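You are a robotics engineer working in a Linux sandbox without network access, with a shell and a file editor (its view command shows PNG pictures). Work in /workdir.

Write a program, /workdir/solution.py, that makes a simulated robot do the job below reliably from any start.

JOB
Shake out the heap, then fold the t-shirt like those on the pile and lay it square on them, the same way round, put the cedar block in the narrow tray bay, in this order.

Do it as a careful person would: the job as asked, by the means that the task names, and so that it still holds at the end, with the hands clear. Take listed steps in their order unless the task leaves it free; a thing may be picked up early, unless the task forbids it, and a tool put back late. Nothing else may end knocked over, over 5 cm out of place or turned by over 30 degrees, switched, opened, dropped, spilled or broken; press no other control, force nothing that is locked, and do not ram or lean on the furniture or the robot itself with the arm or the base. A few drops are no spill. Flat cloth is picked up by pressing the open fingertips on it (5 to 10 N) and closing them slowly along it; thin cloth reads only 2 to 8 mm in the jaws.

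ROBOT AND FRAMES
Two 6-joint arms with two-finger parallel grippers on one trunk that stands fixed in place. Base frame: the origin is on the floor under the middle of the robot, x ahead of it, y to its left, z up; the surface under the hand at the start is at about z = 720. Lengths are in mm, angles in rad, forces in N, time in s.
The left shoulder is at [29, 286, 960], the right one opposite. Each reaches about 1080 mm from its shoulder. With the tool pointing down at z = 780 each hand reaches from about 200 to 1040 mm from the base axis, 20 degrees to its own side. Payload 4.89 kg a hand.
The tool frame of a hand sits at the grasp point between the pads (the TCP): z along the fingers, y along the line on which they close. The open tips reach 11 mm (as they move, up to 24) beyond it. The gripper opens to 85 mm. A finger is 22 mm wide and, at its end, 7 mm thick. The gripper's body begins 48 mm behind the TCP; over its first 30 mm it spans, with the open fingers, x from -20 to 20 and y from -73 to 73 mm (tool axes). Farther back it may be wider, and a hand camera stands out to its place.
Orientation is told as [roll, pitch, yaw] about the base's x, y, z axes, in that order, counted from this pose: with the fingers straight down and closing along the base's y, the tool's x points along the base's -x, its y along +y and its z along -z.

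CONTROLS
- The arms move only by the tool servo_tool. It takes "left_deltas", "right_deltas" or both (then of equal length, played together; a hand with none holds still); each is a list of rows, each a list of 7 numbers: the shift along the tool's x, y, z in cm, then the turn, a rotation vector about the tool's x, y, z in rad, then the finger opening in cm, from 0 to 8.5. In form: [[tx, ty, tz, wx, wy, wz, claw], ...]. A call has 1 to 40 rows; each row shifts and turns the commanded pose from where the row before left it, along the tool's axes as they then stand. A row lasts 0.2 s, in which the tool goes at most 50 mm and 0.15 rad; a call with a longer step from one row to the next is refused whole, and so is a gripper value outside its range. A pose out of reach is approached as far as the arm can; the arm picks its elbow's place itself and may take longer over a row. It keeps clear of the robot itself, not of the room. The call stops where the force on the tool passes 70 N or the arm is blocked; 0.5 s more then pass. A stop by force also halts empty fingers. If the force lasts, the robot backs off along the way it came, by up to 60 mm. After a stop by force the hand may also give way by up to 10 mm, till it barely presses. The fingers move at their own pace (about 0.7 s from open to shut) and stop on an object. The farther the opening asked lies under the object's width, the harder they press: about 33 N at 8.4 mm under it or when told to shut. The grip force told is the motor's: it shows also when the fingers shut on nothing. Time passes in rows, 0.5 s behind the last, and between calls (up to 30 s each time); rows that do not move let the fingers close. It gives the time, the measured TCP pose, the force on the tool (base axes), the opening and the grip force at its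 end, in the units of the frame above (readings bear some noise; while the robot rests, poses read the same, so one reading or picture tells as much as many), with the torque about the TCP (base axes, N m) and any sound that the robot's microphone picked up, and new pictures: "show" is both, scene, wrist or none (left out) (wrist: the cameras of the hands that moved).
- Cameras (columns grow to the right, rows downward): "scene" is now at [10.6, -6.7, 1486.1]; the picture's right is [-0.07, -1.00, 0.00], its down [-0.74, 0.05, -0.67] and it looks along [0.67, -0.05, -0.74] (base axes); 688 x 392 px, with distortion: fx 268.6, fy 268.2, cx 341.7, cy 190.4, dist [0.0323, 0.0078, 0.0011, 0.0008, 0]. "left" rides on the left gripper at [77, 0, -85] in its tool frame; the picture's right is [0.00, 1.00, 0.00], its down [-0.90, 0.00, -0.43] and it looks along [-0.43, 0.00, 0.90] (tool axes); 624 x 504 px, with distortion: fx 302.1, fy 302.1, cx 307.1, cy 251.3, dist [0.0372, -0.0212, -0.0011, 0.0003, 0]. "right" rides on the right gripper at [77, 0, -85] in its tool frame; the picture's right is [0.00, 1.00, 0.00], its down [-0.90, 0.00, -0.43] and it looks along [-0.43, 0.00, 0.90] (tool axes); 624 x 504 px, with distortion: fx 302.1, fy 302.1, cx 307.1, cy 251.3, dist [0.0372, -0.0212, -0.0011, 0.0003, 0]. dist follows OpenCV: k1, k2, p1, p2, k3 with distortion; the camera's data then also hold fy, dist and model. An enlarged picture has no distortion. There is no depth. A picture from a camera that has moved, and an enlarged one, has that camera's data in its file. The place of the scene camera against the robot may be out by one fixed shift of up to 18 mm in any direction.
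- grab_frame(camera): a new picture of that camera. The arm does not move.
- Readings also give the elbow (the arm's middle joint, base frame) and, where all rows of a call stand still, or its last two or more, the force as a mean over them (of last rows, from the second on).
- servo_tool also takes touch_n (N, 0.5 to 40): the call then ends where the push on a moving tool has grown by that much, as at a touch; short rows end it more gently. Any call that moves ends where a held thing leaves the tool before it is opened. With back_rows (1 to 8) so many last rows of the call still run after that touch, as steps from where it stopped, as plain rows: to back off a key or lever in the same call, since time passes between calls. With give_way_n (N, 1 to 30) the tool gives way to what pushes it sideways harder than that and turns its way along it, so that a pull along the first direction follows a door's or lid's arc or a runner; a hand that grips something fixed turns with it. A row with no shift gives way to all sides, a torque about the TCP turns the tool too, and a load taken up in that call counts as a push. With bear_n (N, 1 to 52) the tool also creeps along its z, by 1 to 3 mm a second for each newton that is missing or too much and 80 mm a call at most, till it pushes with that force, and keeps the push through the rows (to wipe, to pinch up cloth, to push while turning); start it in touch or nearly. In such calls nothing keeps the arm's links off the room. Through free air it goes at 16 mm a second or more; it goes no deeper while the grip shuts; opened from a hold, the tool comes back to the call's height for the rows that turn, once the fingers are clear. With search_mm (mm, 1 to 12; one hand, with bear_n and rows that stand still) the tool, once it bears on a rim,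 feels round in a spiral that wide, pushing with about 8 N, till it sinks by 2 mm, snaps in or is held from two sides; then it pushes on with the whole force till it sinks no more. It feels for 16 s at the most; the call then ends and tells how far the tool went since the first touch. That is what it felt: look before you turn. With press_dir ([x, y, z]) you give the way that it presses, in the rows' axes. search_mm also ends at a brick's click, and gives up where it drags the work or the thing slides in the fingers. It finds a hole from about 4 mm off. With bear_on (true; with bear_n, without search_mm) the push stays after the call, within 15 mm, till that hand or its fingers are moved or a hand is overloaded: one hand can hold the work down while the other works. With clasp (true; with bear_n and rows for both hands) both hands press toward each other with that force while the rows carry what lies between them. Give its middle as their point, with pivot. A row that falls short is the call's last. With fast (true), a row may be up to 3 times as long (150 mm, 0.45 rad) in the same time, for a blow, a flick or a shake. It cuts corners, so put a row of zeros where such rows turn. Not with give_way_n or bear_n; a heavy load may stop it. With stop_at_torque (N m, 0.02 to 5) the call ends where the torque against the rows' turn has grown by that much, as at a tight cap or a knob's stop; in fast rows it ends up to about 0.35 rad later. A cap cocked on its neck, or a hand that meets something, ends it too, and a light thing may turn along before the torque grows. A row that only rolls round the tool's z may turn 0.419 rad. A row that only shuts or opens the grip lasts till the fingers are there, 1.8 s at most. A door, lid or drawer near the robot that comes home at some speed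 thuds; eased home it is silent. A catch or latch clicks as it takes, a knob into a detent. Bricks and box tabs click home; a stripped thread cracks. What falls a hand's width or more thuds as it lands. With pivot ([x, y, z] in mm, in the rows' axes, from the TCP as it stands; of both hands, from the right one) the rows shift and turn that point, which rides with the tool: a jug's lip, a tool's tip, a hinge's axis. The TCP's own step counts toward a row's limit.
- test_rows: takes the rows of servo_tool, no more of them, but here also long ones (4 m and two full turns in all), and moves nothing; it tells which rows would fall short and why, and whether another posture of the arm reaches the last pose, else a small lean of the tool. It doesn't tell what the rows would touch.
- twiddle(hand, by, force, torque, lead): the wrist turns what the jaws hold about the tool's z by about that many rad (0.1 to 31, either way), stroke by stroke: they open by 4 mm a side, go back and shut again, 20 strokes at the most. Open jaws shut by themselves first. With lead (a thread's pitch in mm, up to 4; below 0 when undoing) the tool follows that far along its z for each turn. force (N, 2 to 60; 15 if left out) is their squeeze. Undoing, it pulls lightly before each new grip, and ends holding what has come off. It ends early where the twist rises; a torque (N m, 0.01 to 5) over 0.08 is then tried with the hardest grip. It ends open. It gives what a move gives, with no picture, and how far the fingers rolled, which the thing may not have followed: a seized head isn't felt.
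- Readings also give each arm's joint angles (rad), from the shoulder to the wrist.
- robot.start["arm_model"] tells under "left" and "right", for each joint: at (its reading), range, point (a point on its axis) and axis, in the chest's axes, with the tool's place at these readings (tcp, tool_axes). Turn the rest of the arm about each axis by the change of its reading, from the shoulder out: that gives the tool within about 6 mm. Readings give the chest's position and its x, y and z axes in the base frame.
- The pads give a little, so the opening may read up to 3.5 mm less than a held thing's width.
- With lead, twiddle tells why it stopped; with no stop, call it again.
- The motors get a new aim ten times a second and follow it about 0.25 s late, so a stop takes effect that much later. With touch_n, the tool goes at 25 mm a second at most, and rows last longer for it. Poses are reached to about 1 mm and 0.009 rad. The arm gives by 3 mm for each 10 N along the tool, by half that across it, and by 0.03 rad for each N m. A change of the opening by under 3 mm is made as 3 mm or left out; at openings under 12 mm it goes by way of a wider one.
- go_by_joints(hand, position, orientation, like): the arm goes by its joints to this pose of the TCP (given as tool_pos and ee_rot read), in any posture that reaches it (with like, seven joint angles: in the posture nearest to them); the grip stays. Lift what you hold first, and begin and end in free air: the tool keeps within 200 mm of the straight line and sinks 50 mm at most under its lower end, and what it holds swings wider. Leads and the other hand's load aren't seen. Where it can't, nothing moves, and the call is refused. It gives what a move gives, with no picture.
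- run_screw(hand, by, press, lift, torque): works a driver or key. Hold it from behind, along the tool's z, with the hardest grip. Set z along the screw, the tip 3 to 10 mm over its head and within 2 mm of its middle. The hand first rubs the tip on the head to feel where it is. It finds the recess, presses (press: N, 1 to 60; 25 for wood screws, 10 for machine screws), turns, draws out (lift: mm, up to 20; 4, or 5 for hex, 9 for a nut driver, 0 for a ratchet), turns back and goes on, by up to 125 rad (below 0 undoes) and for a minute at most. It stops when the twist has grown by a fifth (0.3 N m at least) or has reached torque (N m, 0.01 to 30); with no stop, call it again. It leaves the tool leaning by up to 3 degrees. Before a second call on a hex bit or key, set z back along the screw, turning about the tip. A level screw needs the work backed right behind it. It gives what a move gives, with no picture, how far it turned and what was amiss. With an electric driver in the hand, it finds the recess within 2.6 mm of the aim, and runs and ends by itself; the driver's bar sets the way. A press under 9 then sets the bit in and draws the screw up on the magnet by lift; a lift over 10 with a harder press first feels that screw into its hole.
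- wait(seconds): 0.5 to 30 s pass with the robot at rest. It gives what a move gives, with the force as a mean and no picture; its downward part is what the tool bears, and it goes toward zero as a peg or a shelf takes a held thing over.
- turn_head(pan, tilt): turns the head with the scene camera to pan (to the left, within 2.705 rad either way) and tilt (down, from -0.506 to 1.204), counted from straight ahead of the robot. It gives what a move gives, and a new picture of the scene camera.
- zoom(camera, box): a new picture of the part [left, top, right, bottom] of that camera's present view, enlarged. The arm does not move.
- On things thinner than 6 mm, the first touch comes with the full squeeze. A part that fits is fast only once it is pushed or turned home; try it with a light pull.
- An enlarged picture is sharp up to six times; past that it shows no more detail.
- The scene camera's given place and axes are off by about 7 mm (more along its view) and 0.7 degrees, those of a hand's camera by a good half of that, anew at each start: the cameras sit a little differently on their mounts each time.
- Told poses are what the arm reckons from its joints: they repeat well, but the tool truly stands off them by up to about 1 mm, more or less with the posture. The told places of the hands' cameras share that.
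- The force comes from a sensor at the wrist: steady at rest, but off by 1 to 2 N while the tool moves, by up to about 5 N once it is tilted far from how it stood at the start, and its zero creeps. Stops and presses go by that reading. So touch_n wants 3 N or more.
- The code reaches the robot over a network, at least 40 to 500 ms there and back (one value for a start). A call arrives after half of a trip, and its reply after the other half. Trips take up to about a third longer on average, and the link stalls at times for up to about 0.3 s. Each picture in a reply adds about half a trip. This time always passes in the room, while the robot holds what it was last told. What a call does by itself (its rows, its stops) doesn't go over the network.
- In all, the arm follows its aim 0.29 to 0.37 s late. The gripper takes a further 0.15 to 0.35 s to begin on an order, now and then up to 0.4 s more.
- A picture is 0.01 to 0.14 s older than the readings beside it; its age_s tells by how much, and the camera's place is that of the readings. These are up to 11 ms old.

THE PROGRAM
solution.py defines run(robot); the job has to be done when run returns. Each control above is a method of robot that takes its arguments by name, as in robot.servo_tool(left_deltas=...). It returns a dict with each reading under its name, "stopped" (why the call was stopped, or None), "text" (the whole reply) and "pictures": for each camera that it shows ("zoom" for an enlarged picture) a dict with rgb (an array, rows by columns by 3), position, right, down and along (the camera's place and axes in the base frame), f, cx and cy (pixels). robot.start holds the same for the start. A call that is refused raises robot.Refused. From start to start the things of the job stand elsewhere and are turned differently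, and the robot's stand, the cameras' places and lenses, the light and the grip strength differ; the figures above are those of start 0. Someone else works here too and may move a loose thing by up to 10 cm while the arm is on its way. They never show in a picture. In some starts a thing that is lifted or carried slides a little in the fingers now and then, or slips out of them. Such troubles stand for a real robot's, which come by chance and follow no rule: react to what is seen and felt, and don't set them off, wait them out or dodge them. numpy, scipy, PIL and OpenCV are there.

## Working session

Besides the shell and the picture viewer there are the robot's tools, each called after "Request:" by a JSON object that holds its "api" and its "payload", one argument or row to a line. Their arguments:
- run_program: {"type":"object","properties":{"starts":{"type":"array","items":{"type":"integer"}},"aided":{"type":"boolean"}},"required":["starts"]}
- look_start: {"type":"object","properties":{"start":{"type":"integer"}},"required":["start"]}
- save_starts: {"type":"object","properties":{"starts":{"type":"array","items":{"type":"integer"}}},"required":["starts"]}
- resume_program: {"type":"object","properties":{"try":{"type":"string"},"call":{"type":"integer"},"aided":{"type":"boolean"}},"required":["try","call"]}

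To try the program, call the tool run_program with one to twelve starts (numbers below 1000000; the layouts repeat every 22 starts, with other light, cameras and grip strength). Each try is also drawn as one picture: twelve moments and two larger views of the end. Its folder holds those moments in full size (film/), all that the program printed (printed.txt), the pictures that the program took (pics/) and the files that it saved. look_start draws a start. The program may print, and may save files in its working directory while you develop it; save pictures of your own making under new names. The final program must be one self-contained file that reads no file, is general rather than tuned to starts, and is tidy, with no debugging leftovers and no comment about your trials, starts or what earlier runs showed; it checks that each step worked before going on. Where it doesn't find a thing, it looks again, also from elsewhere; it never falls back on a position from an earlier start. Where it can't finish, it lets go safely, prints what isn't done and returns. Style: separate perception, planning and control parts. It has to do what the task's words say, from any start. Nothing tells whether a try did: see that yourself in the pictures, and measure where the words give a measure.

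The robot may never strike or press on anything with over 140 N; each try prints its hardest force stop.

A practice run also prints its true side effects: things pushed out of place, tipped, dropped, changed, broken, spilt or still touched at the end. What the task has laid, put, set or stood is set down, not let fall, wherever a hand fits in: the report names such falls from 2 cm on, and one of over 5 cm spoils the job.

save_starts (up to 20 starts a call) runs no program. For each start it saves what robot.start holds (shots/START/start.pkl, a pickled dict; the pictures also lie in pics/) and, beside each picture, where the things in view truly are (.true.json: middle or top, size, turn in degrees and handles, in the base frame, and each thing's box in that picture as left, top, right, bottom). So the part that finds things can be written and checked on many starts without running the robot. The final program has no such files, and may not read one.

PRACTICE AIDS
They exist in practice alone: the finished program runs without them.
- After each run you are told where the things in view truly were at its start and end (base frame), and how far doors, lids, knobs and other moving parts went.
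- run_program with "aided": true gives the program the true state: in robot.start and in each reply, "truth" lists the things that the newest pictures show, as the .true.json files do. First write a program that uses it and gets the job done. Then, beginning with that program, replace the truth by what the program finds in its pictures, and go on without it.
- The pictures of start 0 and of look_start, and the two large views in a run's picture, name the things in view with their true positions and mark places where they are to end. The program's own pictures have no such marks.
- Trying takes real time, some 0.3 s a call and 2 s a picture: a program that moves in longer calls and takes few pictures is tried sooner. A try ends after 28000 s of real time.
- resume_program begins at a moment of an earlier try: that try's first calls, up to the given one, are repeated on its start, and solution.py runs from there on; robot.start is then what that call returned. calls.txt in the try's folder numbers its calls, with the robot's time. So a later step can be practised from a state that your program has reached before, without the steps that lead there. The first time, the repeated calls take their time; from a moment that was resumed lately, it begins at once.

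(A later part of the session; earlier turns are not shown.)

View /workdir/runs/018_start23/film.png

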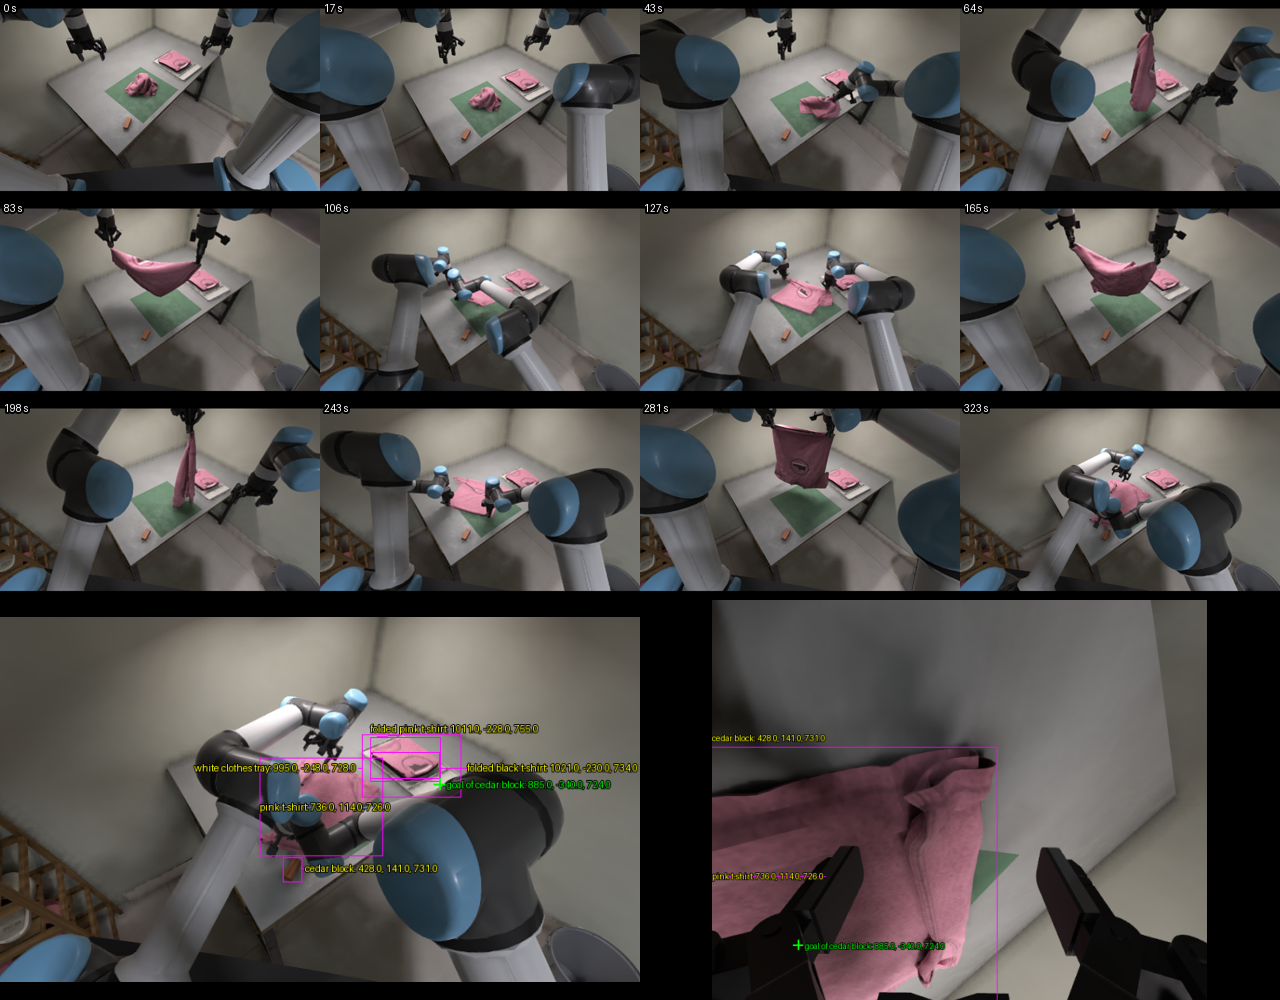

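```bash
cd /workdir && wc -l src/*.py && cat src/a_base.py && cat src/d_ctrl.py
```

```text
  174 src/a_base.py
  440 src/b_see.py
  407 src/c_plan.py
  202 src/d_ctrl.py
  609 src/e_job.py
 1832 total
"""Shake out a heaped t-shirt, fold it, lay it on the pile, then put the cedar block in the tray's narrow bay.

Parts: geometry, perception (pictures to places), planning (places to poses), control (poses to robot calls)
and the job that ties them together. Lengths are in mm and angles in rad, in the base frame.
"""
from dataclasses import dataclass, field, replace

import cv2
import numpy as np
from scipy.ndimage import binary_fill_holes, map_coordinates, minimum_filter
from scipy.optimize import least_squares, minimize
from scipy.spatial.transform import Rotation
from scipy.stats import theilslopes

TABLE_Z = 720.0
HANDS = ("left", "right")
SIDE = {"left": 1.0, "right": -1.0}
OTHER = {"left": "right", "right": "left"}

# The flat shirt: u runs from the collar to the hem, v across.
HEM_U, BODY_V = 462.0, 173.0
HALF_SHIRT = np.array([(-3, 0), (-10, 50), (37, 140), (122, 268), (194, 214), (190, BODY_V), (HEM_U, BODY_V)], float)
SHIRT = np.vstack([HALF_SHIRT, HALF_SHIRT[:0:-1] * (1, -1)])
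CORNERS = {"sleeves": np.array([125.0, 262.0]), "hem": np.array([HEM_U, BODY_V])}

# The table and the wall shelf over it in the mat's frame: x away from the table's front edge, y to the left along it.
MAT_SIZE, TABLE_X, TABLE_Y = (390.0, 360.0), (-230.0, 560.0), (-770.0, 395.0)
SHELF_X, SHELF_Z = 205.0, 1475.0
TRAY_SIZE, TRAY_RIM_Z, BAY_OFFSET, BAY_WIDTH, BAY_FLOOR_Z = (350.0, 245.0), TABLE_Z + 16, 143.0, 54.0, TABLE_Z + 4
PILE_SIZE, PILE_Z, BLOCK_SIZE = (244.0, 215.0), TABLE_Z + 45, (70.0, 30.0, 22.0)
PRINT_PLACE = np.array([-61.0, 13.0])


class Trouble(Exception):
    """A step did not work out."""


# ---------------------------------------------------------------- geometry

def norm(v):
    return float(np.linalg.norm(v))


def unit(v):
    return np.asarray(v, float) / (norm(v) + 1e-9)


def heading(angle):
    return np.array([np.cos(angle), np.sin(angle)])


def angle_of(v):
    return float(np.arctan2(v[1], v[0]))


def left_of(v):
    return np.array([-v[1], v[0]])


def wrap(angle, period=2 * np.pi):
    return (angle + period / 2) % period - period / 2


def at_height(xy, z):
    return np.array([xy[0], xy[1], z], float)


def rectangle(xs, ys):
    return np.array([(xs[0], ys[0]), (xs[1], ys[0]), (xs[1], ys[1]), (xs[0], ys[1])], float)


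def outline_points(polygon, step):
    """Points at even steps along a closed polygon."""
    closed = np.vstack([polygon, polygon[:1]])
    along = np.r_[0, np.cumsum(np.linalg.norm(np.diff(closed, axis=0), axis=1))]
    at = np.arange(0, along[-1], step)
    return np.c_[np.interp(at, along, closed[:, 0]), np.interp(at, along, closed[:, 1])]


@dataclass(frozen=True)
class Frame:
    """A place and a direction on the table."""
    origin: np.ndarray
    angle: float

    @property
    def axes(self):
        return np.array([heading(self.angle), left_of(heading(self.angle))])

    def world(self, local):
        return self.origin + np.asarray(local, float) @ self.axes

    def local(self, world):
        return (np.asarray(world, float) - self.origin) @ self.axes.T

    def carried(self, before, after):
        """Where this ends when it rides on something that goes from one frame to another."""
        return replace(self, origin=after.world(before.local(self.origin)), angle=self.angle + after.angle - before.angle)


@dataclass(frozen=True)
class Box(Frame):
    """A rectangle on the table, its length along the frame's direction."""
    length: float = 0.0
    width: float = 0.0

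    def corners(self, margin=0.0):
        x, y = self.length / 2 + margin, self.width / 2 + margin
        return self.world(rectangle((-x, x), (-y, y)))

    def distance(self, points):
        """How far points lie outside the box; below zero inside it."""
        over = np.abs(self.local(points)) - (self.length / 2, self.width / 2)
        return np.linalg.norm(np.maximum(over, 0), axis=-1) + np.minimum(over.max(axis=-1), 0)

    def facing(self, angle):
        """The same rectangle, told with the one of its four directions that is nearest to the angle."""
        quarters = round(wrap(angle - self.angle) / (np.pi / 2))
        size = (self.width, self.length) if quarters % 2 else (self.length, self.width)
        return Box(self.origin, wrap(self.angle + quarters * np.pi / 2), *size)


def between(a, b):
    """Frames at small steps on the straight way from one frame to another, the first left out."""
    count = 1 + int(max(norm(b.origin - a.origin) / 20, abs(b.angle - a.angle) / 0.09))
    return [Frame(a.origin + (b.origin - a.origin) * k / count, a.angle + (b.angle - a.angle) * k / count)
            for k in range(1, count + 1)]


def box_around(points):
    centre, (length, width), degrees = cv2.minAreaRect(np.asarray(points, np.float32))
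    return Box(np.array(centre), np.radians(degrees), length, width)


FINGERS_DOWN = np.diag([-1.0, 1.0, -1.0])


def leaning(lean):
    return Rotation.from_rotvec([lean[1], -lean[0], 0]).as_matrix()


@dataclass(frozen=True)
class Pose:
    """A hand: its TCP, its yaw, the lean of its fingers from straight down (a level vector) and its opening."""
    point: np.ndarray
    yaw: float = 0.0
    lean: np.ndarray = field(default_factory=lambda: np.zeros(2))
    opening: float = 0.0

    @property
    def xy(self):
        return self.point[:2]

    @property
    def axes(self):
        return leaning(self.lean) @ Rotation.from_rotvec([0, 0, self.yaw]).as_matrix() @ FINGERS_DOWN

    def but(self, **changes):
        return replace(self, **changes)

    def raised(self, height):
        return self.but(point=self.point + (0, 0, height))

    def toward(self, other, share):
        return Pose(self.point + (other.point - self.point) * share, self.yaw + (other.yaw - self.yaw) * share,
                    self.lean + (other.lean - self.lean) * share, other.opening)

    @staticmethod
    def from_axes(point, axes, opening, near_yaw):
        lean = unit(axes[:2, 2]) * np.arccos(np.clip(-axes[2, 2], -1, 1))
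        yaw = angle_of((leaning(lean).T @ axes @ FINGERS_DOWN)[:2, 0])
        return Pose(point, near_yaw + wrap(yaw - near_yaw), lean, opening)


# ---------------------------------------------------------------- control

class Arms:
    """Moves the hands through poses and feels what they hold."""
    ROW_SHIFT, ROW_TURN = 45.0, 0.145

    def __init__(self, robot):
        self.robot, self.reading = robot, robot.start
        self.holding, self.mat = set(), None
        self.pose = {hand: Pose(np.zeros(3), opening=min(robot.start[hand + "_opening"], 85.0)) for hand in HANDS}
        self.follow(robot.start)

    def follow(self, reading, stopped=True):
        """Takes over the measured poses; a hand that bears on something is sprung back, and keeps its aim instead."""
        self.reading = reading
        for hand, pose in self.pose.items():
            axes = Rotation.from_euler("xyz", reading[hand + "_ee_rot"]).as_matrix() @ FINGERS_DOWN
            point = np.array(reading[hand + "_tool_pos"], float)
            if stopped or self.force(hand)[2] < 3 or point[2] - pose.point[2] < 0.8:
                self.pose[hand] = Pose.from_axes(point, axes, pose.opening, bearing(hand, point))

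    def force(self, hand):
        return np.array(self.reading[hand + "_ft_force"], float)

    def gap(self, hand):
        return self.reading[hand + "_opening"]

    def is_empty(self, hand):
        return self.gap(hand) < 0.5

    def rows(self, hand, poses):
        rows, last = [], self.pose[hand]
        for pose in poses:
            turn = Rotation.from_matrix(last.axes.T @ pose.axes).as_rotvec()
            rows.append([float(x) for x in (*(last.axes.T @ (pose.point - last.point) / 10), *turn, pose.opening / 10)])
            last = pose
        return rows

    def steps(self, legs, shift):
        """The legs cut into steps that each fit into a row."""
        hands = [hand for hand in HANDS if any(hand in leg for leg in legs)]
        aim = {hand: self.pose[hand] for hand in hands}
        steps = {hand: [aim[hand]] for hand in hands}
        for leg in legs:
            goal = {**aim, **leg}
            count = max(1, *(int(np.ceil(norm(goal[h].point - aim[h].point) / shift)) for h in hands))
            for hand, poses in self.cut(aim, goal, {h: steps[h][-1] for h in hands}, count).items():
                steps[hand] += poses
            aim = goal
        return {hand: poses[1:] for hand, poses in steps.items()}

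    def cut(self, aim, goal, last, count):
        """Equal steps from aim to goal, leaned where reach or the shelf asks for it, and halved where that turns too fast."""
        def turn(a, b):
            return Rotation.from_matrix(a.axes.T @ b.axes).magnitude()

        count = max(count, *(int(np.ceil((abs(goal[h].yaw - aim[h].yaw) + 0.8 * norm(goal[h].lean - aim[h].lean)) / 0.135))
                             for h in aim))
        steps = {hand: [] for hand in aim}
        for share in np.arange(1, count + 1) / count:
            now = {hand: self.within_reach(hand, aim[hand].toward(goal[hand], share)) for hand in aim}
            parts = max(1, *(int(np.ceil(turn(last[h], now[h]) / (0.93 * self.ROW_TURN))) for h in aim))
            for hand in aim:
                steps[hand] += [last[hand].toward(now[hand], k / parts) for k in range(1, parts + 1)]
            last = now
        return steps

    def within_reach(self, hand, pose):
        return leaned_to_reach(hand, ducked(hand, pose, self.mat), limit=FULL_STRETCH - 3)

    def move(self, *legs, shift=ROW_SHIFT, **options):
        """Goes through the legs, each a pose for one or both hands. Returns why it stopped early, if it did."""
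        steps = self.steps(legs, shift)
        for first in range(0, len(next(iter(steps.values()))), 40):
            part = {hand: poses[first:first + 40] for hand, poses in steps.items()}
            reading = self.robot.servo_tool(**{h + "_deltas": self.rows(h, poses) for h, poses in part.items()}, **options)
            self.pose.update({hand: poses[-1] for hand, poses in part.items()})
            short = any(norm(reading[hand + "_tool_pos"] - self.pose[hand].point) > 18 for hand in part)
            stopped = reading["stopped"] or (short and "a hand fell short of its pose")
            self.follow(reading, stopped)
            if stopped:
                return stopped
        return None

    def go(self, *legs, **options):
        """A move that has to go through, with all that is held still in the fingers."""
        stopped = self.move(*legs, **options)
        if any(self.is_empty(hand) for hand in self.holding):
            raise Trouble("what was held slipped out of the fingers")
        if stopped:
            raise Trouble(stopped)

    def travel(self, goals):
        """Takes empty hands to their goals, over the things on the table and round each other."""
        free = [hand for hand in HANDS if hand not in self.holding]
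        up = {hand: self.pose[hand].raised(TABLE_Z + 110 - self.pose[hand].point[2]) for hand in free
              if self.pose[hand].point[2] < TABLE_Z + 100}
        self.go(*([up] if up else []), *free_route({**self.pose, **up}, goals, free))

    def grip(self, hands, opening):
        self.move({hand: self.pose[hand].but(opening=opening) for hand in hands})

    def press(self, poses, force):
        """Sets fingertips down at these poses and corrects their height till each bears about that force."""
        self.travel({hand: pose.raised(70) for hand, pose in poses.items()})
        unloaded = {hand: self.force(hand)[2] for hand in poses}
        self.go({hand: pose.raised(16) for hand, pose in poses.items()},
                *({hand: pose.raised(height) for hand, pose in poses.items()} for height in (8, 3, 0)))
        for _ in range(5):
            loads = {hand: self.force(hand)[2] - unloaded[hand] for hand in poses}
            if all(0.55 * force < load < 1.9 * force for load in loads.values()):
                break
            self.go({hand: self.pose[hand].raised(0.4 * (load - force) - (1.0 if load < 1 else 0)) for hand, load in loads.items()})

    def pinch(self, poses, least=0.9, deeper=None):
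        """Pinches cloth, trying deeper in where a hand gets less than that thickness. Returns whether all hands hold."""
        for enough in [least] if deeper is None else [least, least, 0.65 * least]:
            self.press(poses, 7.0)
            self.grip(poses, 0.0)
            self.holding |= {hand for hand in poses if self.gap(hand) >= enough}
            missed = {hand: pose for hand, pose in poses.items() if hand not in self.holding}
            if not missed:
                return True
            self.move({hand: self.pose[hand].but(opening=pose.opening) for hand, pose in missed.items()})
            poses = {hand: pose.but(point=pose.point + at_height(deeper, 0)) for hand, pose in missed.items() if deeper is not None}
        return False

    def let_go(self, hands, opening=26.0):
        """Opens the fingers and draws them back along themselves, then up."""
        self.holding -= set(hands)
        self.grip(hands, opening)
        back = {hand: self.pose[hand].but(point=self.pose[hand].point - 35 * self.pose[hand].axes[:, 2]) for hand in hands}
        self.move(back, {hand: pose.raised(45 if pose.point[2] < 1000 else 0) for hand, pose in back.items()})

    def withdraw(self):
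        """Lowers and lets go of what is still held, and takes both hands out of the way."""
        if self.holding:
            self.move({hand: self.pose[hand].but(point=at_height(self.pose[hand].xy, TABLE_Z + 30)) for hand in self.holding},
                      touch_n=6.0)
            self.let_go(list(self.holding), 85.0)
        try:
            self.travel(REST)
        except Trouble as trouble:
            print(f"the hands stay short of their rest: {trouble}")

    def shake(self, way, strokes=2):
        """Shakes what hangs from the hands to and fro."""
        here = {hand: self.pose[hand] for hand in self.holding}
        away = {hand: pose.but(point=pose.point + way) for hand, pose in here.items()}
        self.go(*[away, away, here, here] * strokes, shift=140.0, fast=True)

    def pull_taut(self, most):
        """Draws the hands apart till the cloth between them is taut. Returns their distance."""
        left, right = self.pose["left"].point, self.pose["right"].point
        way, extra = unit(left - right), max(most - norm(left - right), 10) / 2
        stopped = self.move({h: self.pose[h].but(point=self.pose[h].point + SIDE[h] * way * extra) for h in HANDS},
                            shift=12.0, touch_n=3.5)
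        ease = 4.0 if stopped else 0.0
        self.go({hand: self.pose[hand].but(point=self.pose[hand].point - SIDE[hand] * way * ease) for hand in HANDS})
        return norm(self.pose["left"].point - self.pose["right"].point)


class Eyes:
    """Takes pictures, moving the hands' cameras to where they see a place."""

    def __init__(self, robot, arms):
        self.robot, self.arms = robot, arms
        self.errors = {hand: np.zeros(6) for hand in HANDS}

    def scene(self):
        return self.robot.grab_frame(camera="scene")["pictures"]["scene"]

    def turn_head(self, pan, tilt=0.8):
        return self.robot.turn_head(pan=float(pan), tilt=tilt)["pictures"]["scene"]

    def close_up(self, picture, point, radius):
        """An enlarged picture of the scene camera round a point."""
        column, row = project(picture, point)
        half = picture["f"] * radius / norm(point - picture["position"])
        height, width = picture["rgb"].shape[:2]
        box = np.clip([column - 1.7 * half, row - half, column + 1.7 * half, row + half], 0, [width, height] * 2)
        return self.robot.zoom(camera="scene", box=[int(x) for x in box])["pictures"]["zoom"]

    def from_hand(self, hand):
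        return remounted(dict(self.robot.grab_frame(camera=hand)["pictures"][hand], hand=hand), self.errors[hand])

    def from_poses(self, poses):
        if not poses or any(pose is None for pose in poses.values()):
            raise Trouble("no camera can be brought over the place")
        self.arms.travel(poses)
        return [self.from_hand(hand) for hand in poses]

    def over(self, centre):
        """Pictures of a place from both its sides; one hand takes both where the other cannot get there."""
        poses = survey_poses(centre)
        short = [hand for hand in HANDS if distance_from(hand, poses[hand].xy) > 930]
        if not short:
            return self.from_poses(poses)
        hand = OTHER[short[0]]
        return [picture for pose in poses.values() for picture in self.from_poses({hand: pose})]
```

```bash
cd /workdir && cat src/e_job.py
```

```text
# ---------------------------------------------------------------- the job

class Workplace:
    """Where things are: the table, the tray with its pile, the block, and the place chosen for the shirt."""

    def __init__(self, arms, eyes):
        self.arms, self.eyes = arms, eyes
        self.mat, self.heap, rough_pile = self.glance()
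        arms.mat = self.mat
        self.calibrate()
        self.table = table_of(self.mat)
        self.pile = Box(rough_pile, 0.0)
        self.look_at_pile()
        self.work = choose_work_frame(self.mat, self.tray, self.block)
        self.ahead = -heading(self.work.angle)
        self.across = left_of(self.ahead)
        self.middle = self.work.world((230, 0))
        eyes.turn_head(angle_of(self.middle))

    def glance(self):
        """Finds mat, heap and pile roughly with the scene camera, clearing its view and turning it if need be."""
        picture = self.arms.robot.start["pictures"]["scene"]
        for pan in (0.0, -0.6, 0.6, None):
            view = TopView([picture], (600, 0), 1100, 4.0)
            mat = find_mat(view)
            places = mat and find_heap_and_pile(view, mat)
            if places:
                return mat.facing(angle_of(places[1] - mat.origin) + np.pi / 2), *places
            if pan is None:
                raise Trouble("the mat, the heap and the pile were not all found")
            self.arms.travel({hand: REST[hand].but(point=REST[hand].point + (-100, 60 * SIDE[hand], 0)) for hand in HANDS})
            picture = self.eyes.turn_head(pan)

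    def calibrate(self):
        pictures = [p for poses in calibration_poses(self.mat.origin) if poses for p in self.eyes.from_poses(poses)]
        seen = find_mat(TopView(pictures[:2], self.mat.origin, 340))
        self.eyes.errors, self.mat = calibrate_on_mat(pictures, seen.facing(self.mat.angle) if seen else self.mat)
        self.block = None
        self.notice_block([remounted(picture, self.eyes.errors[picture["hand"]]) for picture in pictures])

    def notice_block(self, pictures):
        """Keeps the block's place up to date from pictures that happen to show it."""
        blocks = (find_block(TopView([picture], self.mat.origin, 560), table_of(self.mat)) for picture in pictures)
        self.block = next(filter(None, blocks), self.block)

    def pile_views(self):
        """Views of the pile from straight above, then from higher up and from both sides."""
        near = self.pile.origin
        for height, aside in ((440, 0), (520, 60), (520, -60)):
            pose = look_pose("right", near + aside * left_of(unit(near - SHOULDER["right"][:2])), height)
            yield TopView(self.eyes.from_poses({"right": pose}), near, 340, 1.0)

    def look_at_pile(self):
        for view in self.pile_views():
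            pile = find_pile(view, self.pile.origin)
            tray = pile and find_tray(view, pile)
            if tray:
                self.pile, self.tray = pile, tray
                return
        raise Trouble("the pile on its tray was not found")

    def look_at_tray(self):
        """Finds the tray again, whatever lies on its pile. Returns the view that showed it."""
        for view in self.pile_views():
            top = find_pile(view, self.pile.origin)
            tray = find_tray(view, self.pile) or (top and find_tray(view, top))
            if tray:
                self.move_tray(tray)
                return view
        raise Trouble("the tray was not found")

    def move_tray(self, tray):
        self.pile, self.tray = self.pile.carried(self.tray, tray), tray

    def look_at_cloth(self, near):
        """The shirt on the table, seen whole."""
        cloth = None
        for _ in range(3):
            pictures = self.eyes.over(near)
            self.notice_block(pictures)
            cloth = find_cloth(TopView(pictures, near, 560), self.table, self.tray)
            if cloth and not cloth.cut_off:
                break
            near = cloth.centre if cloth else self.middle + 0.5 * (self.middle - near)
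        if cloth is None:
            raise Trouble("the shirt is not on the table")
        return cloth

    def can_pinch(self, xy):
        """Whether fingertips at this spot stand on the table, clear of the tray and the block."""
        return self.table.distance(xy) < -8 and all(box.distance(xy) > 30 for box in (self.tray, self.block) if box)


class Spreader:
    """Shakes the heap out till the shirt lies flat, print down, hem toward the robot.

    Hung from any point, its lowest end is a corner; laid out from two corners, it shows its sleeves; laid out from
    the sleeves, it shows its hem; and laid out from the hem, it lies flat.
    """
    ROUNDS = 16

    def __init__(self, arms, eyes, place):
        self.arms, self.eyes, self.place = arms, eyes, place
        self.released, self.laid_by, self.hem_lays = None, None, 0

    def spread(self, near):
        self.released, self.laid_by, self.hem_lays = None, None, 0
        for _ in range(self.ROUNDS):
            cloth = self.place.look_at_cloth(near)
            fit = ShirtFit(cloth)
            flat = fit.flat()
            if self.is_ready(cloth, flat):
                return cloth, measure_flat(cloth, flat.frame)[0]
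            creased = fit.creased(self.released) if self.released and self.laid_by != "hem" else None
            near, released, last = self.place.middle, self.released or [], self.laid_by
            self.released = self.laid_by = None
            try:
                self.improve(cloth, creased if creased and creased.misfit < flat.misfit - 0.1 else flat, released, last)
            except Trouble as trouble:
                print(f"spreading goes on after: {trouble}")
                self.put_down()
        raise Trouble("the shirt could not be spread flat")

    def is_ready(self, cloth, flat):
        if flat.misfit > 0.3 or abs(wrap(flat.frame.angle - self.place.work.angle)) > 0.35 or cloth.shows_print():
            return False
        return measure_flat(cloth, flat.frame)[1] < min(18 + 4 * self.hem_lays, 34)

    def improve(self, cloth, lie, released, last):
        """Takes the sleeves or the hem's corners if they lie in the open, or else finds corners by letting the shirt hang."""
        if lie.misfit < (0.25 if lie.crease else 0.7 if last == "hem" else 0.45):
            pairs = [(part, [lie.open_corner(cloth, CORNERS[part] * (1, side), released) for side in (1, -1)])
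                     for part in ("sleeves", "hem")]
            shoulders = [tip or lie.open_shoulder(cloth, side) for tip, side in zip(pairs[0][1], (1, -1))]
            if last == "sleeves" or (not lie.crease and cloth.shows_print()):
                pairs.reverse()
            for part, tips in pairs + [("sleeves", shoulders)]:
                if all(tips) and self.take_pair(tips, by_hem=part == "hem"):
                    self.lay_by_hem() if part == "hem" else self.lay_away()
                    self.laid_by = part
                    return
        if cloth.area < 38000:
            holder = self.take_heap(cloth)
            self.trail(holder, 270, 850)
            holder = self.take_tail(holder, keep=False)
        else:
            holder = self.take_tip(cloth, released)
        self.trail(holder, 340, 895)
        self.take_tail(holder, keep=True)
        self.lay_away()

    def put_down(self):
        """Lowers whatever is still held onto the middle of the work place and lets go."""
        arms, place = self.arms, self.place
        for hand in HANDS:
            if arms.pose[hand].opening == 0 and (hand not in arms.holding or arms.is_empty(hand)):
                arms.let_go([hand])
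        if len(arms.holding) == 2 and min(arms.pose[hand].point[2] for hand in HANDS) > 850:
            arms.let_go([max(HANDS, key=lambda hand: distance_from(hand, place.middle))])
        if len(arms.holding) == 1:
            hand = min(arms.holding)
            now = arms.pose[hand]
            yaw = now.yaw + wrap(bearing(hand, place.middle) - bearing(hand, now.xy))
            arms.travel({OTHER[hand]: REST[OTHER[hand]]})
            arms.move({hand: now.but(point=at_height(now.xy, max(now.point[2], 1030)))},
                      {hand: Pose(at_height(place.middle, 1270), yaw)}, {hand: Pose(at_height(place.middle, 790), yaw)})
        if arms.holding:
            arms.let_go(list(arms.holding), 50.0)

    def take_heap(self, cloth):
        """Grabs the top of the heap, lower each time that the fingers shut on nothing."""
        arms = self.arms
        hand = min(HANDS, key=lambda h: distance_from(h, cloth.centre) - 60 * (h == "right"))
        deepest = cloth.view.grid[cloth.gaps < 0.8 * cloth.gaps.min()].mean(axis=0)
        low = pinch_pose(hand, deepest, left_of(heading(bearing(hand, deepest))), opening=40.0)
        if low is None:
            raise Trouble("the heap is out of reach")
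        for height in (62, 35, 12):
            arms.travel({hand: low.raised(150), OTHER[hand]: REST[OTHER[hand]]})
            arms.go({hand: low.raised(height)})
            arms.grip([hand], 0.0)
            if not arms.is_empty(hand):
                arms.holding.add(hand)
                return hand
            arms.grip([hand], 40.0)
        raise Trouble("the fingers found no hold on the heap")

    def corner_pinch(self, hand, tip):
        xy = tip[0] + 17 * tip[1]
        return pinch_pose(hand, xy, left_of(tip[1])) if self.place.can_pinch(xy) else None

    def take_tip(self, cloth, released):
        """Pinches the corner that sticks out most, rather not one that was just let go."""
        choices = [(tip[2] + effort({hand: pose}) / 8000 - norm(tip[0] - cloth.centre) / 2000
                    + 0.3 * any(norm(tip[0] - xy) < 90 for xy in released), hand, pose)
                   for tip in cloth.tips() for hand in HANDS for pose in [self.corner_pinch(hand, tip)] if pose]
        if not choices:
            return self.take_heap(cloth)
        _, hand, pose = min(choices, key=lambda choice: choice[0])
        self.arms.travel({OTHER[hand]: REST[OTHER[hand]], hand: pose.raised(70)})
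        if not self.arms.pinch({hand: pose}):
            raise Trouble("a corner was missed")
        return hand

    def trail(self, hand, aside, z):
        """Lets the shirt hang from one hand, shakes it, and lays it out sideways with its lowest end in the open."""
        arms, place = self.arms, self.place
        way, line, now = SIDE[hand] * place.across, place.work.world((270, 0)), arms.pose[hand]
        yaw = now.yaw - wrap(now.yaw - bearing(hand, line), np.pi) * 0.5
        high = Pose(at_height(line - 160 * way, 1275), yaw)
        arms.go({hand: now.but(point=at_height(now.xy + 0.25 * (high.xy - now.xy), 1030)), OTHER[hand]: REST[OTHER[hand]]},
                {hand: high})
        arms.shake(at_height(70 * way, -20))
        arms.go({hand: Pose(at_height(line + aside * way, z), yaw, -0.35 * way)})

    def take_tail(self, holder, keep):
        """The free hand pinches the far end of what the holder has laid out."""
        arms, place, hand = self.arms, self.place, OTHER[holder]
        way = SIDE[holder] * place.across
        near = place.work.world((270, 0)) - 40 * way
        for _ in range(3):
            pose = look_pose(hand, near, 470, usable_yaw(hand, near, angle_of(way), angle_of(way)))
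            cloth = find_cloth(TopView(self.eyes.from_poses({hand: pose}), near, 420), place.table, place.tray)
            tips = sorted(cloth.tips() if cloth else [], key=lambda tip: 150 * tip[2] - norm(tip[0] - arms.pose[holder].xy))
            poses = [pose for pose in (self.corner_pinch(hand, tip) for tip in tips[:2])
                     if pose and clearance({**arms.pose, hand: pose}) > 0]
            if not poses:
                now = arms.pose[holder]
                arms.go({holder: now.but(point=at_height(now.xy + 50 * way, max(now.point[2] - 50, 810)), lean=-0.6 * way)})
            elif arms.pinch({hand: poses[0]}):
                if not keep:
                    arms.go({hand: arms.pose[hand].raised(120)})
                    arms.let_go([holder], 60.0)
                return hand
        raise Trouble("the end of the shirt could not be pinched")

    def take_pair(self, tips, by_hem):
        """Pinches two corners, each with the hand that suits it. Returns False where no hands can."""
        choices = []
        for left, right in (tips, tips[::-1]):
            chord, poses = unit(left[0] - right[0]), {}
            for hand, tip in zip(HANDS, (left, right)):
                poses[hand] = self.corner_pinch(hand, tip)
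                if by_hem and poses[hand]:
                    poses[hand] = pinch_pose(hand, tip[0] + 18 * tip[1], left_of(chord), angle_of(chord) - np.pi * (hand == "left"))
            choices.append((effort(poses) + 400 * (1 - chord @ self.place.across), poses))
        price, poses = min(choices, key=lambda choice: choice[0])
        if np.isinf(price):
            return False
        if not self.arms.pinch(poses):
            raise Trouble("a corner was missed")
        return True

    def abreast(self, u, z, span, lean=0.0):
        """Both hands side by side over the work place."""
        place = self.place
        return chord_poses(self.arms.pose, place.work.world((u, 0)), z, place.across, span, lean * place.ahead)

    def hang(self, u, z, widest, lean=0.0):
        """Lifts the shirt with both hands, pulls it taut and shakes it. Returns the hands' distance."""
        arms = self.arms
        span = min(norm(arms.pose["left"].xy - arms.pose["right"].xy), widest - 30)
        up = {hand: arms.pose[hand].but(point=at_height(arms.pose[hand].xy, 900)) for hand in HANDS}
        arms.go(up, self.abreast(u, z, span, lean))
        span = arms.pull_taut(widest)
        arms.shake(at_height(-45 * self.place.ahead, -25))
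        return span

    def release(self):
        self.released = [self.arms.pose[hand].xy + 15 * self.arms.pose[hand].axes[:2, 2] for hand in HANDS]
        self.arms.let_go(HANDS)

    def lay_toward_robot(self, span):
        z = TABLE_Z + HEM_U + 15
        for u in range(0, 250, 10):
            poses = self.abreast(u, z, span, 0.8)
            if all(reaches(hand, leaned_to_reach(hand, pose, most=1.3), EASY_STRETCH + 5) for hand, pose in poses.items()):
                break
        self.arms.go(poses, self.abreast(u + HEM_U, TABLE_Z + 32, span, 0.8))
        self.release()

    def lay_away(self):
        """Lays the shirt out from two corners, which end on the far side."""
        span = self.hang(330, 1165, 570)
        self.arms.go(*(self.abreast(u, z, span) for u, z in ((430, 1095), (430, 1075), (70, TABLE_Z + 36))))
        self.release()

    def lay_by_hem(self):
        """Lays the shirt flat from its hem's corners, first changing hands if it would land print up."""
        arms = self.arms
        for changed in (False, True):
            span = self.hang(200, 1225, 380, 0.6)
            left, right = (arms.pose[hand].point + 20 * arms.pose[hand].axes[:, 2] for hand in HANDS)
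< truncated lines 294-318 >
...der:
    """Folds the flat shirt into a packet: both sides onto the back, then the hem up to the collar."""

    def __init__(self, arms, place):
        self.arms, self.place = arms, place

    def fold(self, cloth, frame):
        """Returns the packet, directed from its fold to its collar."""
        outside = self.place.table.distance(frame.world([(HEM_U, BODY_V), (HEM_U, -BODY_V)])).max() + 15
        if outside > 0:
            self.slide(frame, [(115, -120), (115, 120)], -(outside + 15) * heading(frame.angle))
            cloth = self.place.look_at_cloth(frame.world((230, 0)))
            frame = measure_flat(cloth, ShirtFit(cloth).flat().frame)[0]
        for side in (-1, 1):
            self.fold_side(cloth, frame, side)
            cloth = self.place.look_at_cloth(frame.world((230, 0)))
            if side < 0:
                frame = ShirtFit(cloth).refined(Lie(frame, Frame(np.array([230.0, side * FOLD_V]), side * np.pi / 2))).frame
        for _ in range(2):
            strip = measure_folded(cloth, frame.angle + np.pi)
            if worst_bulge(cloth, strip)[1] > 13:
                self.tuck_in(cloth, strip)
                cloth = self.place.look_at_cloth(strip.origin)
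        strip = self.checked(cloth, frame.angle + np.pi, HEM_U + 8, "strip")
        self.fold_across(cloth, strip)
        return self.checked(self.place.look_at_cloth(strip.origin), strip.angle, PILE_SIZE[0], "packet")

    @staticmethod
    def checked(cloth, angle, length, name):
        box = measure_folded(cloth, angle)
        if (abs(box.length - length) > 28 or abs(box.width - PILE_SIZE[1]) > 28 or box.distance(cloth.outline).max() > 28
                or cloth.area < 0.85 * box.length * box.width):
            raise Trouble(f"the {name} is out of shape")
        return box

    def tuck_in(self, cloth, strip):
        """Turns what sticks out at a side over onto the strip."""
        spot, over = worst_bulge(cloth, strip)
        out = np.sign(strip.local(spot)[1]) * left_of(heading(strip.angle))
        hand = min(HANDS, key=lambda h: distance_from(h, spot))
        pose = pinch_pose(hand, spot - 6 * out, out, None, 26.0)
        if pose and self.arms.pinch({hand: pose}):
            end = at_height(spot - (over + 40) * out, TABLE_Z + 16)
            self.arms.go(*({hand: at} for at in fold_arc(hand, pose, end, 30.0, 0.3 * out, 6)))
            self.arms.let_go([hand])

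    def slide(self, frame, spots, shift):
        """Drags the shirt over the table under lightly pressing fingertips."""
        arms = self.arms
        poses, ends = ({hand: pinch_pose(hand, xy, left_of(heading(bearing(hand, xy))), opening=30.0)
                        for hand, xy in zip(HANDS, frame.world(spots) + share * shift)} for share in (0, 1))
        if np.isinf(effort(poses) + effort(ends)):
            raise Trouble("the shirt cannot be slid onto the table")
        arms.press(poses, 3.5)
        arms.go({hand: ends[hand].raised(arms.pose[hand].point[2] - poses[hand].point[2] - 1) for hand in HANDS}, shift=15.0)

    def fold_side(self, cloth, frame, side):
        """Turns a sleeve and that side of the body over onto the back."""
        out = side * left_of(heading(frame.angle))
        edges = [cloth.edge_along(frame.world((u, 0)), out) for u in range(80, 171, 5)]
        tip = max(edges, key=lambda xy: xy @ out - 0.25 * abs(frame.local(xy)[0] - 140))
        sleeve = tip + (SIDE_INSET + 6) * unit(cloth.points[np.linalg.norm(cloth.points - tip, axis=1) < 40].mean(axis=0) - tip)
        hem = cloth.edge_along(frame.world((SIDE_HEM_U, 0)), out) - SIDE_INSET * out
        poses, legs = plan_side_fold(frame, side, sleeve, hem)
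        if not self.arms.pinch(poses, deeper=-6 * out):
            raise Trouble("a side of the shirt could not be pinched")
        self.arms.go(*legs)
        self.arms.let_go(HANDS)

    def fold_across(self, cloth, strip):
        """Brings the hem up to the collar, first drawing the strip nearer if the collar is out of reach."""
        arms, up = self.arms, heading(strip.angle)
        poses = {hand: pinch_pose(hand, cloth.edge_along(strip.world((0, 78 * SIDE[hand])), -up) + CROSS_INSET * up, up,
                                  strip.angle - SIDE[hand] * np.pi / 2, CROSS_OPENING) for hand in HANDS}
        if np.isinf(effort(poses)) or not arms.pinch(poses, 2.0, 7 * up):
            raise Trouble("the hem could not be pinched")
        starts = dict(arms.pose)
        for drawn in range(0, 211, 10):
            ends = {hand: at_height(strip.world((strip.length / 2 - CROSS_SHORT - drawn, 78 * SIDE[hand])), TABLE_Z + CROSS_Z)
                    for hand in HANDS}
            if all(distance_from(hand, ends[hand]) < 905 for hand in HANDS):
                break
        if drawn:
            starts = {hand: pose.but(point=pose.point + at_height(-drawn * up, 20)) for hand, pose in starts.items()}
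            arms.go({hand: arms.pose[hand].raised(20) for hand in HANDS}, starts, shift=25.0)
        arcs = {hand: fold_arc(hand, starts[hand], ends[hand], CROSS_LIFT * strip.length / 2, -CROSS_LEAN * up, 18) for hand in HANDS}
        arms.go(*({hand: arcs[hand][k] for hand in HANDS} for k in range(18)))
        arms.let_go(HANDS)


class Stacker:
    """Lays the packet on the pile with both hands. For that the tray is slid near, and afterwards back to its place."""

    def __init__(self, arms, eyes, place):
        self.arms, self.eyes, self.place = arms, eyes, place
        self.way_back = None

    def stack(self, packet):
        """Returns whether the shirt lies neatly."""
        place = self.place
        place.look_at_pile()
        stations, twist = TrayTrip(place.mat, place.tray, place.pile, packet, place.block).plan()
        self.way_back = stations[:1], twist
        self.slide_tray(stations, twist)
        self.way_back = stations[::-1], twist
        place.look_at_pile()
        self.lay(packet)
        self.arms.travel({"left": REST["left"]})
        overhang, sticking_out, print_off = measure_stack(next(place.pile_views()), place.pile)
        return overhang < 22 and sticking_out < 15 and print_off < 24

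    def lay(self, packet):
        arms = self.arms
        if not arms.pinch(packet_pinches(packet), 5.0, 4 * heading(packet.angle)):
            raise Trouble("the folded shirt could not be pinched")
        legs = plan_lay(dict(arms.pose), self.place.pile, packet.length)[1]
        if legs is None:
            raise Trouble("the pile is out of the hands' reach")
        arms.go(*legs, shift=30.0)
        arms.let_go(HANDS, 36.0)

    def take_off(self):
        """Pinches the shirt on the pile to take it off again. Returns whether the fingers hold it."""
        arms, pile = self.arms, self.place.pile
        pose = pinch_pose("right", pile.origin, left_of(heading(bearing("right", pile.origin))))
        return pose is not None and arms.pinch({"right": pose.raised(PILE_Z - TABLE_Z + 6)}, deeper=np.zeros(2))

    def hold_tray(self, angle, twist):
        """Takes the tray, which stands at about this angle, by the outer wall of its bay. Returns the tray."""
        arms = self.arms
        for _ in range(3):
            tray = replace(self.place.tray, angle=angle + wrap(self.place.tray.angle - angle))
            hold = tray_hold(tray, twist).but(opening=28.0)
            arms.travel({"left": REST["left"], "right": hold.raised(90)})
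            if not arms.move({"right": hold.raised(40)}) and not arms.move({"right": hold}, touch_n=8.0):
                arms.grip(["right"], 0.0)
                if 1.2 < arms.gap("right") < 6:
                    arms.holding.add("right")
                    return tray
            arms.let_go(["right"])
            self.place.look_at_tray()
        raise Trouble("the tray's wall was missed")

    def slide_tray(self, stations, twist):
        """Slides the tray, which stands near the first station, through the others."""
        arms, tray = self.arms, self.hold_tray(stations[0].angle, twist)
        stations = [tray] + (stations[1:] or stations)
        way = [at for a, b in zip(stations, stations[1:]) for at in between(a, b)]
        try:
            arms.go(*({"right": tray_hold(at, twist)} for at in way))
        finally:
            angle = arms.pose["right"].yaw - twist
            self.place.move_tray(replace(tray, origin=arms.pose["right"].xy - TRAY_HOLD[0] * heading(angle), angle=angle))
            arms.let_go(["right"])

    def return_tray(self):
        """Slides the tray back the way it came, and sees that it stands where it stood."""
        if self.way_back:
            stations, twist = self.way_back
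            for _ in range(3):
                self.slide_tray(stations, twist)
                self.place.look_at_tray()
                tray, stations = self.place.tray, stations[-1:]
                if norm(tray.origin - stations[0].origin) < 20 and abs(wrap(tray.angle - stations[0].angle)) < 0.15:
                    self.way_back = None
                    return
            raise Trouble("the tray is not back in its place")


class BlockMover:
    """Puts the cedar block in the narrow bay, carrying it just over the table."""

    def __init__(self, arms, eyes, place):
        self.arms, self.eyes, self.place = arms, eyes, place

    def put_in_bay(self):
        place = self.place
        for _ in range(7):
            block = self.find()
            if bay_of(place.tray).distance(block.corners()).max() < 7:
                return
            hand = "right" if distance_from("right", block.origin) < UPRIGHT_REACH else "left"
            try:
                self.take(hand, block)
                self.carry_to_bay() if hand == "right" else self.pass_on()
            except Trouble as trouble:
                print(f"the block is tried again after: {trouble}")
                self.set_down(hand)
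                place.look_at_tray()
        raise Trouble("the block is not in the narrow bay")

    def find(self):
        """Looks where the block was last, then over the rest of the table."""
        place = self.place
        spots = [place.mat.world(at) for at in ((-110, 220), (-90, -60), (-90, -380), (150, 180), (150, -200))]
        for spot, height in [(place.block.origin, 330)] * bool(place.block) + [(spot, 480) for spot in spots]:
            hand = "right" if distance_from("right", spot) < max(distance_from("left", spot), 880) else "left"
            pose = look_pose(hand, spot, height)
            if pose:
                self.arms.travel({hand: pose, OTHER[hand]: PARKED[OTHER[hand]]})
                block = find_block(TopView([self.eyes.from_hand(hand)], spot, 400, 1.5), place.table, TABLE_Z + 2)
                if block:
                    place.block = block
                    return block
        raise Trouble("the block was not found")

    def take(self, hand, block):
        """Hovers till a last picture shows the block right under the fingers, then grips its ends."""
        arms, place = self.arms, self.place
        for _ in range(4):
            hold = block_hold(hand, block, place.tray.angle if hand == "right" else None)
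            arms.travel({hand: hold.raised(105), OTHER[hand]: PARKED[OTHER[hand]]})
            seen = find_block(TopView([self.eyes.from_hand(hand)], block.origin, 200, 1.0), place.table)
            if seen is None or distance_from(hand, seen.origin) > UPRIGHT_REACH + 8:
                raise Trouble("the block is not where it was")
            moved, block = norm(seen.origin - block.origin), seen
            place.block = block
            if moved < 12:
                break
        hold = block_hold(hand, block, hold.yaw).raised(4 * (place.tray.distance(block.origin) < 0))
        arms.go({hand: hold.raised(32)})
        if arms.move({hand: hold}, touch_n=6.0):
            raise Trouble("the fingers met something on the way down to the block")
        arms.grip([hand], BLOCK_SIZE[0] - 14)
        if not self.is_held(hand):
            raise Trouble("the fingers did not close on the block's ends")
        arms.holding.add(hand)

    def is_held(self, hand):
        return abs(self.arms.gap(hand) - BLOCK_SIZE[0]) < 8

    def carry(self, hand, stops):
        """Carries the block through these places and yaws."""
        arms, start = self.arms, self.arms.pose[hand]
        stops = [(start.xy, start.yaw)] + stops
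        arms.go(*({hand: start.but(point=at_height(xy, BLOCK_HOLD_Z + BLOCK_LIFT), yaw=yaw)} for xy, yaw in stops), shift=30.0)
        if not self.is_held(hand):
            raise Trouble("the block slipped out of the fingers")

    def pass_on(self):
        """The left hand sets the block down where the right one can take it."""
        spot = self.place.mat.world((-110, 60))
        self.carry("left", [(spot, self.arms.pose["left"].yaw)])
        self.set_down("left")

    def carry_to_bay(self):
        place, arms = self.place, self.arms
        bay, spot = bay_of(place.tray), place_in_bay(place.tray)
        yaw = usable_yaw("right", spot, place.tray.angle, place.tray.angle)
        stops = [bay.world((bay.length / 2 + 70, 0)), spot] if place.tray.distance(arms.pose["right"].xy) > 30 else [spot]
        self.carry("right", [(xy, yaw) for xy in stops])
        self.set_down("right")

    def set_down(self, hand):
        """Lowers the block till it stands, opens the fingers and lifts them clear."""
        arms = self.arms
        if hand in arms.holding:
            self.place.block = Box(arms.pose[hand].xy, arms.pose[hand].yaw + np.pi / 2, *BLOCK_SIZE[:2])
            if self.is_held(hand):
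                arms.move({hand: arms.pose[hand].but(point=at_height(arms.pose[hand].xy, BLOCK_HOLD_Z - 5))}, shift=4.0, touch_n=4.0)
        arms.let_go([hand], 85.0)


def put_shirt_on_pile(arms, eyes, place, attempts=3):
    """Spreads, folds and stacks the shirt, and begins again where it comes out badly."""
    spreader, folder, stacker = Spreader(arms, eyes, place), Folder(arms, place), Stacker(arms, eyes, place)
    for attempt in range(attempts):
        try:
            neat = stacker.stack(folder.fold(*spreader.spread(place.middle if attempt else place.heap)))
            stays = neat or attempt == attempts - 1 or not stacker.take_off()
        except Trouble as trouble:
            print(f"this attempt at the shirt ends: {trouble}")
            neat = stays = False
        spreader.put_down()
        stacker.return_tray()
        if stays:
            if not neat:
                print("not done: the shirt is on the pile, but does not lie as neatly as asked")
            return
    raise Trouble("the shirt is not on the pile, and the block is not in the bay")


def run(robot):
    arms = Arms(robot)
    eyes = Eyes(robot, arms)
    try:
        place = Workplace(arms, eyes)
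        put_shirt_on_pile(arms, eyes, place)
        BlockMover(arms, eyes, place).put_in_bay()
    except (Trouble, robot.Refused) as trouble:
        print(f"not done: {trouble}")
    arms.withdraw()
```

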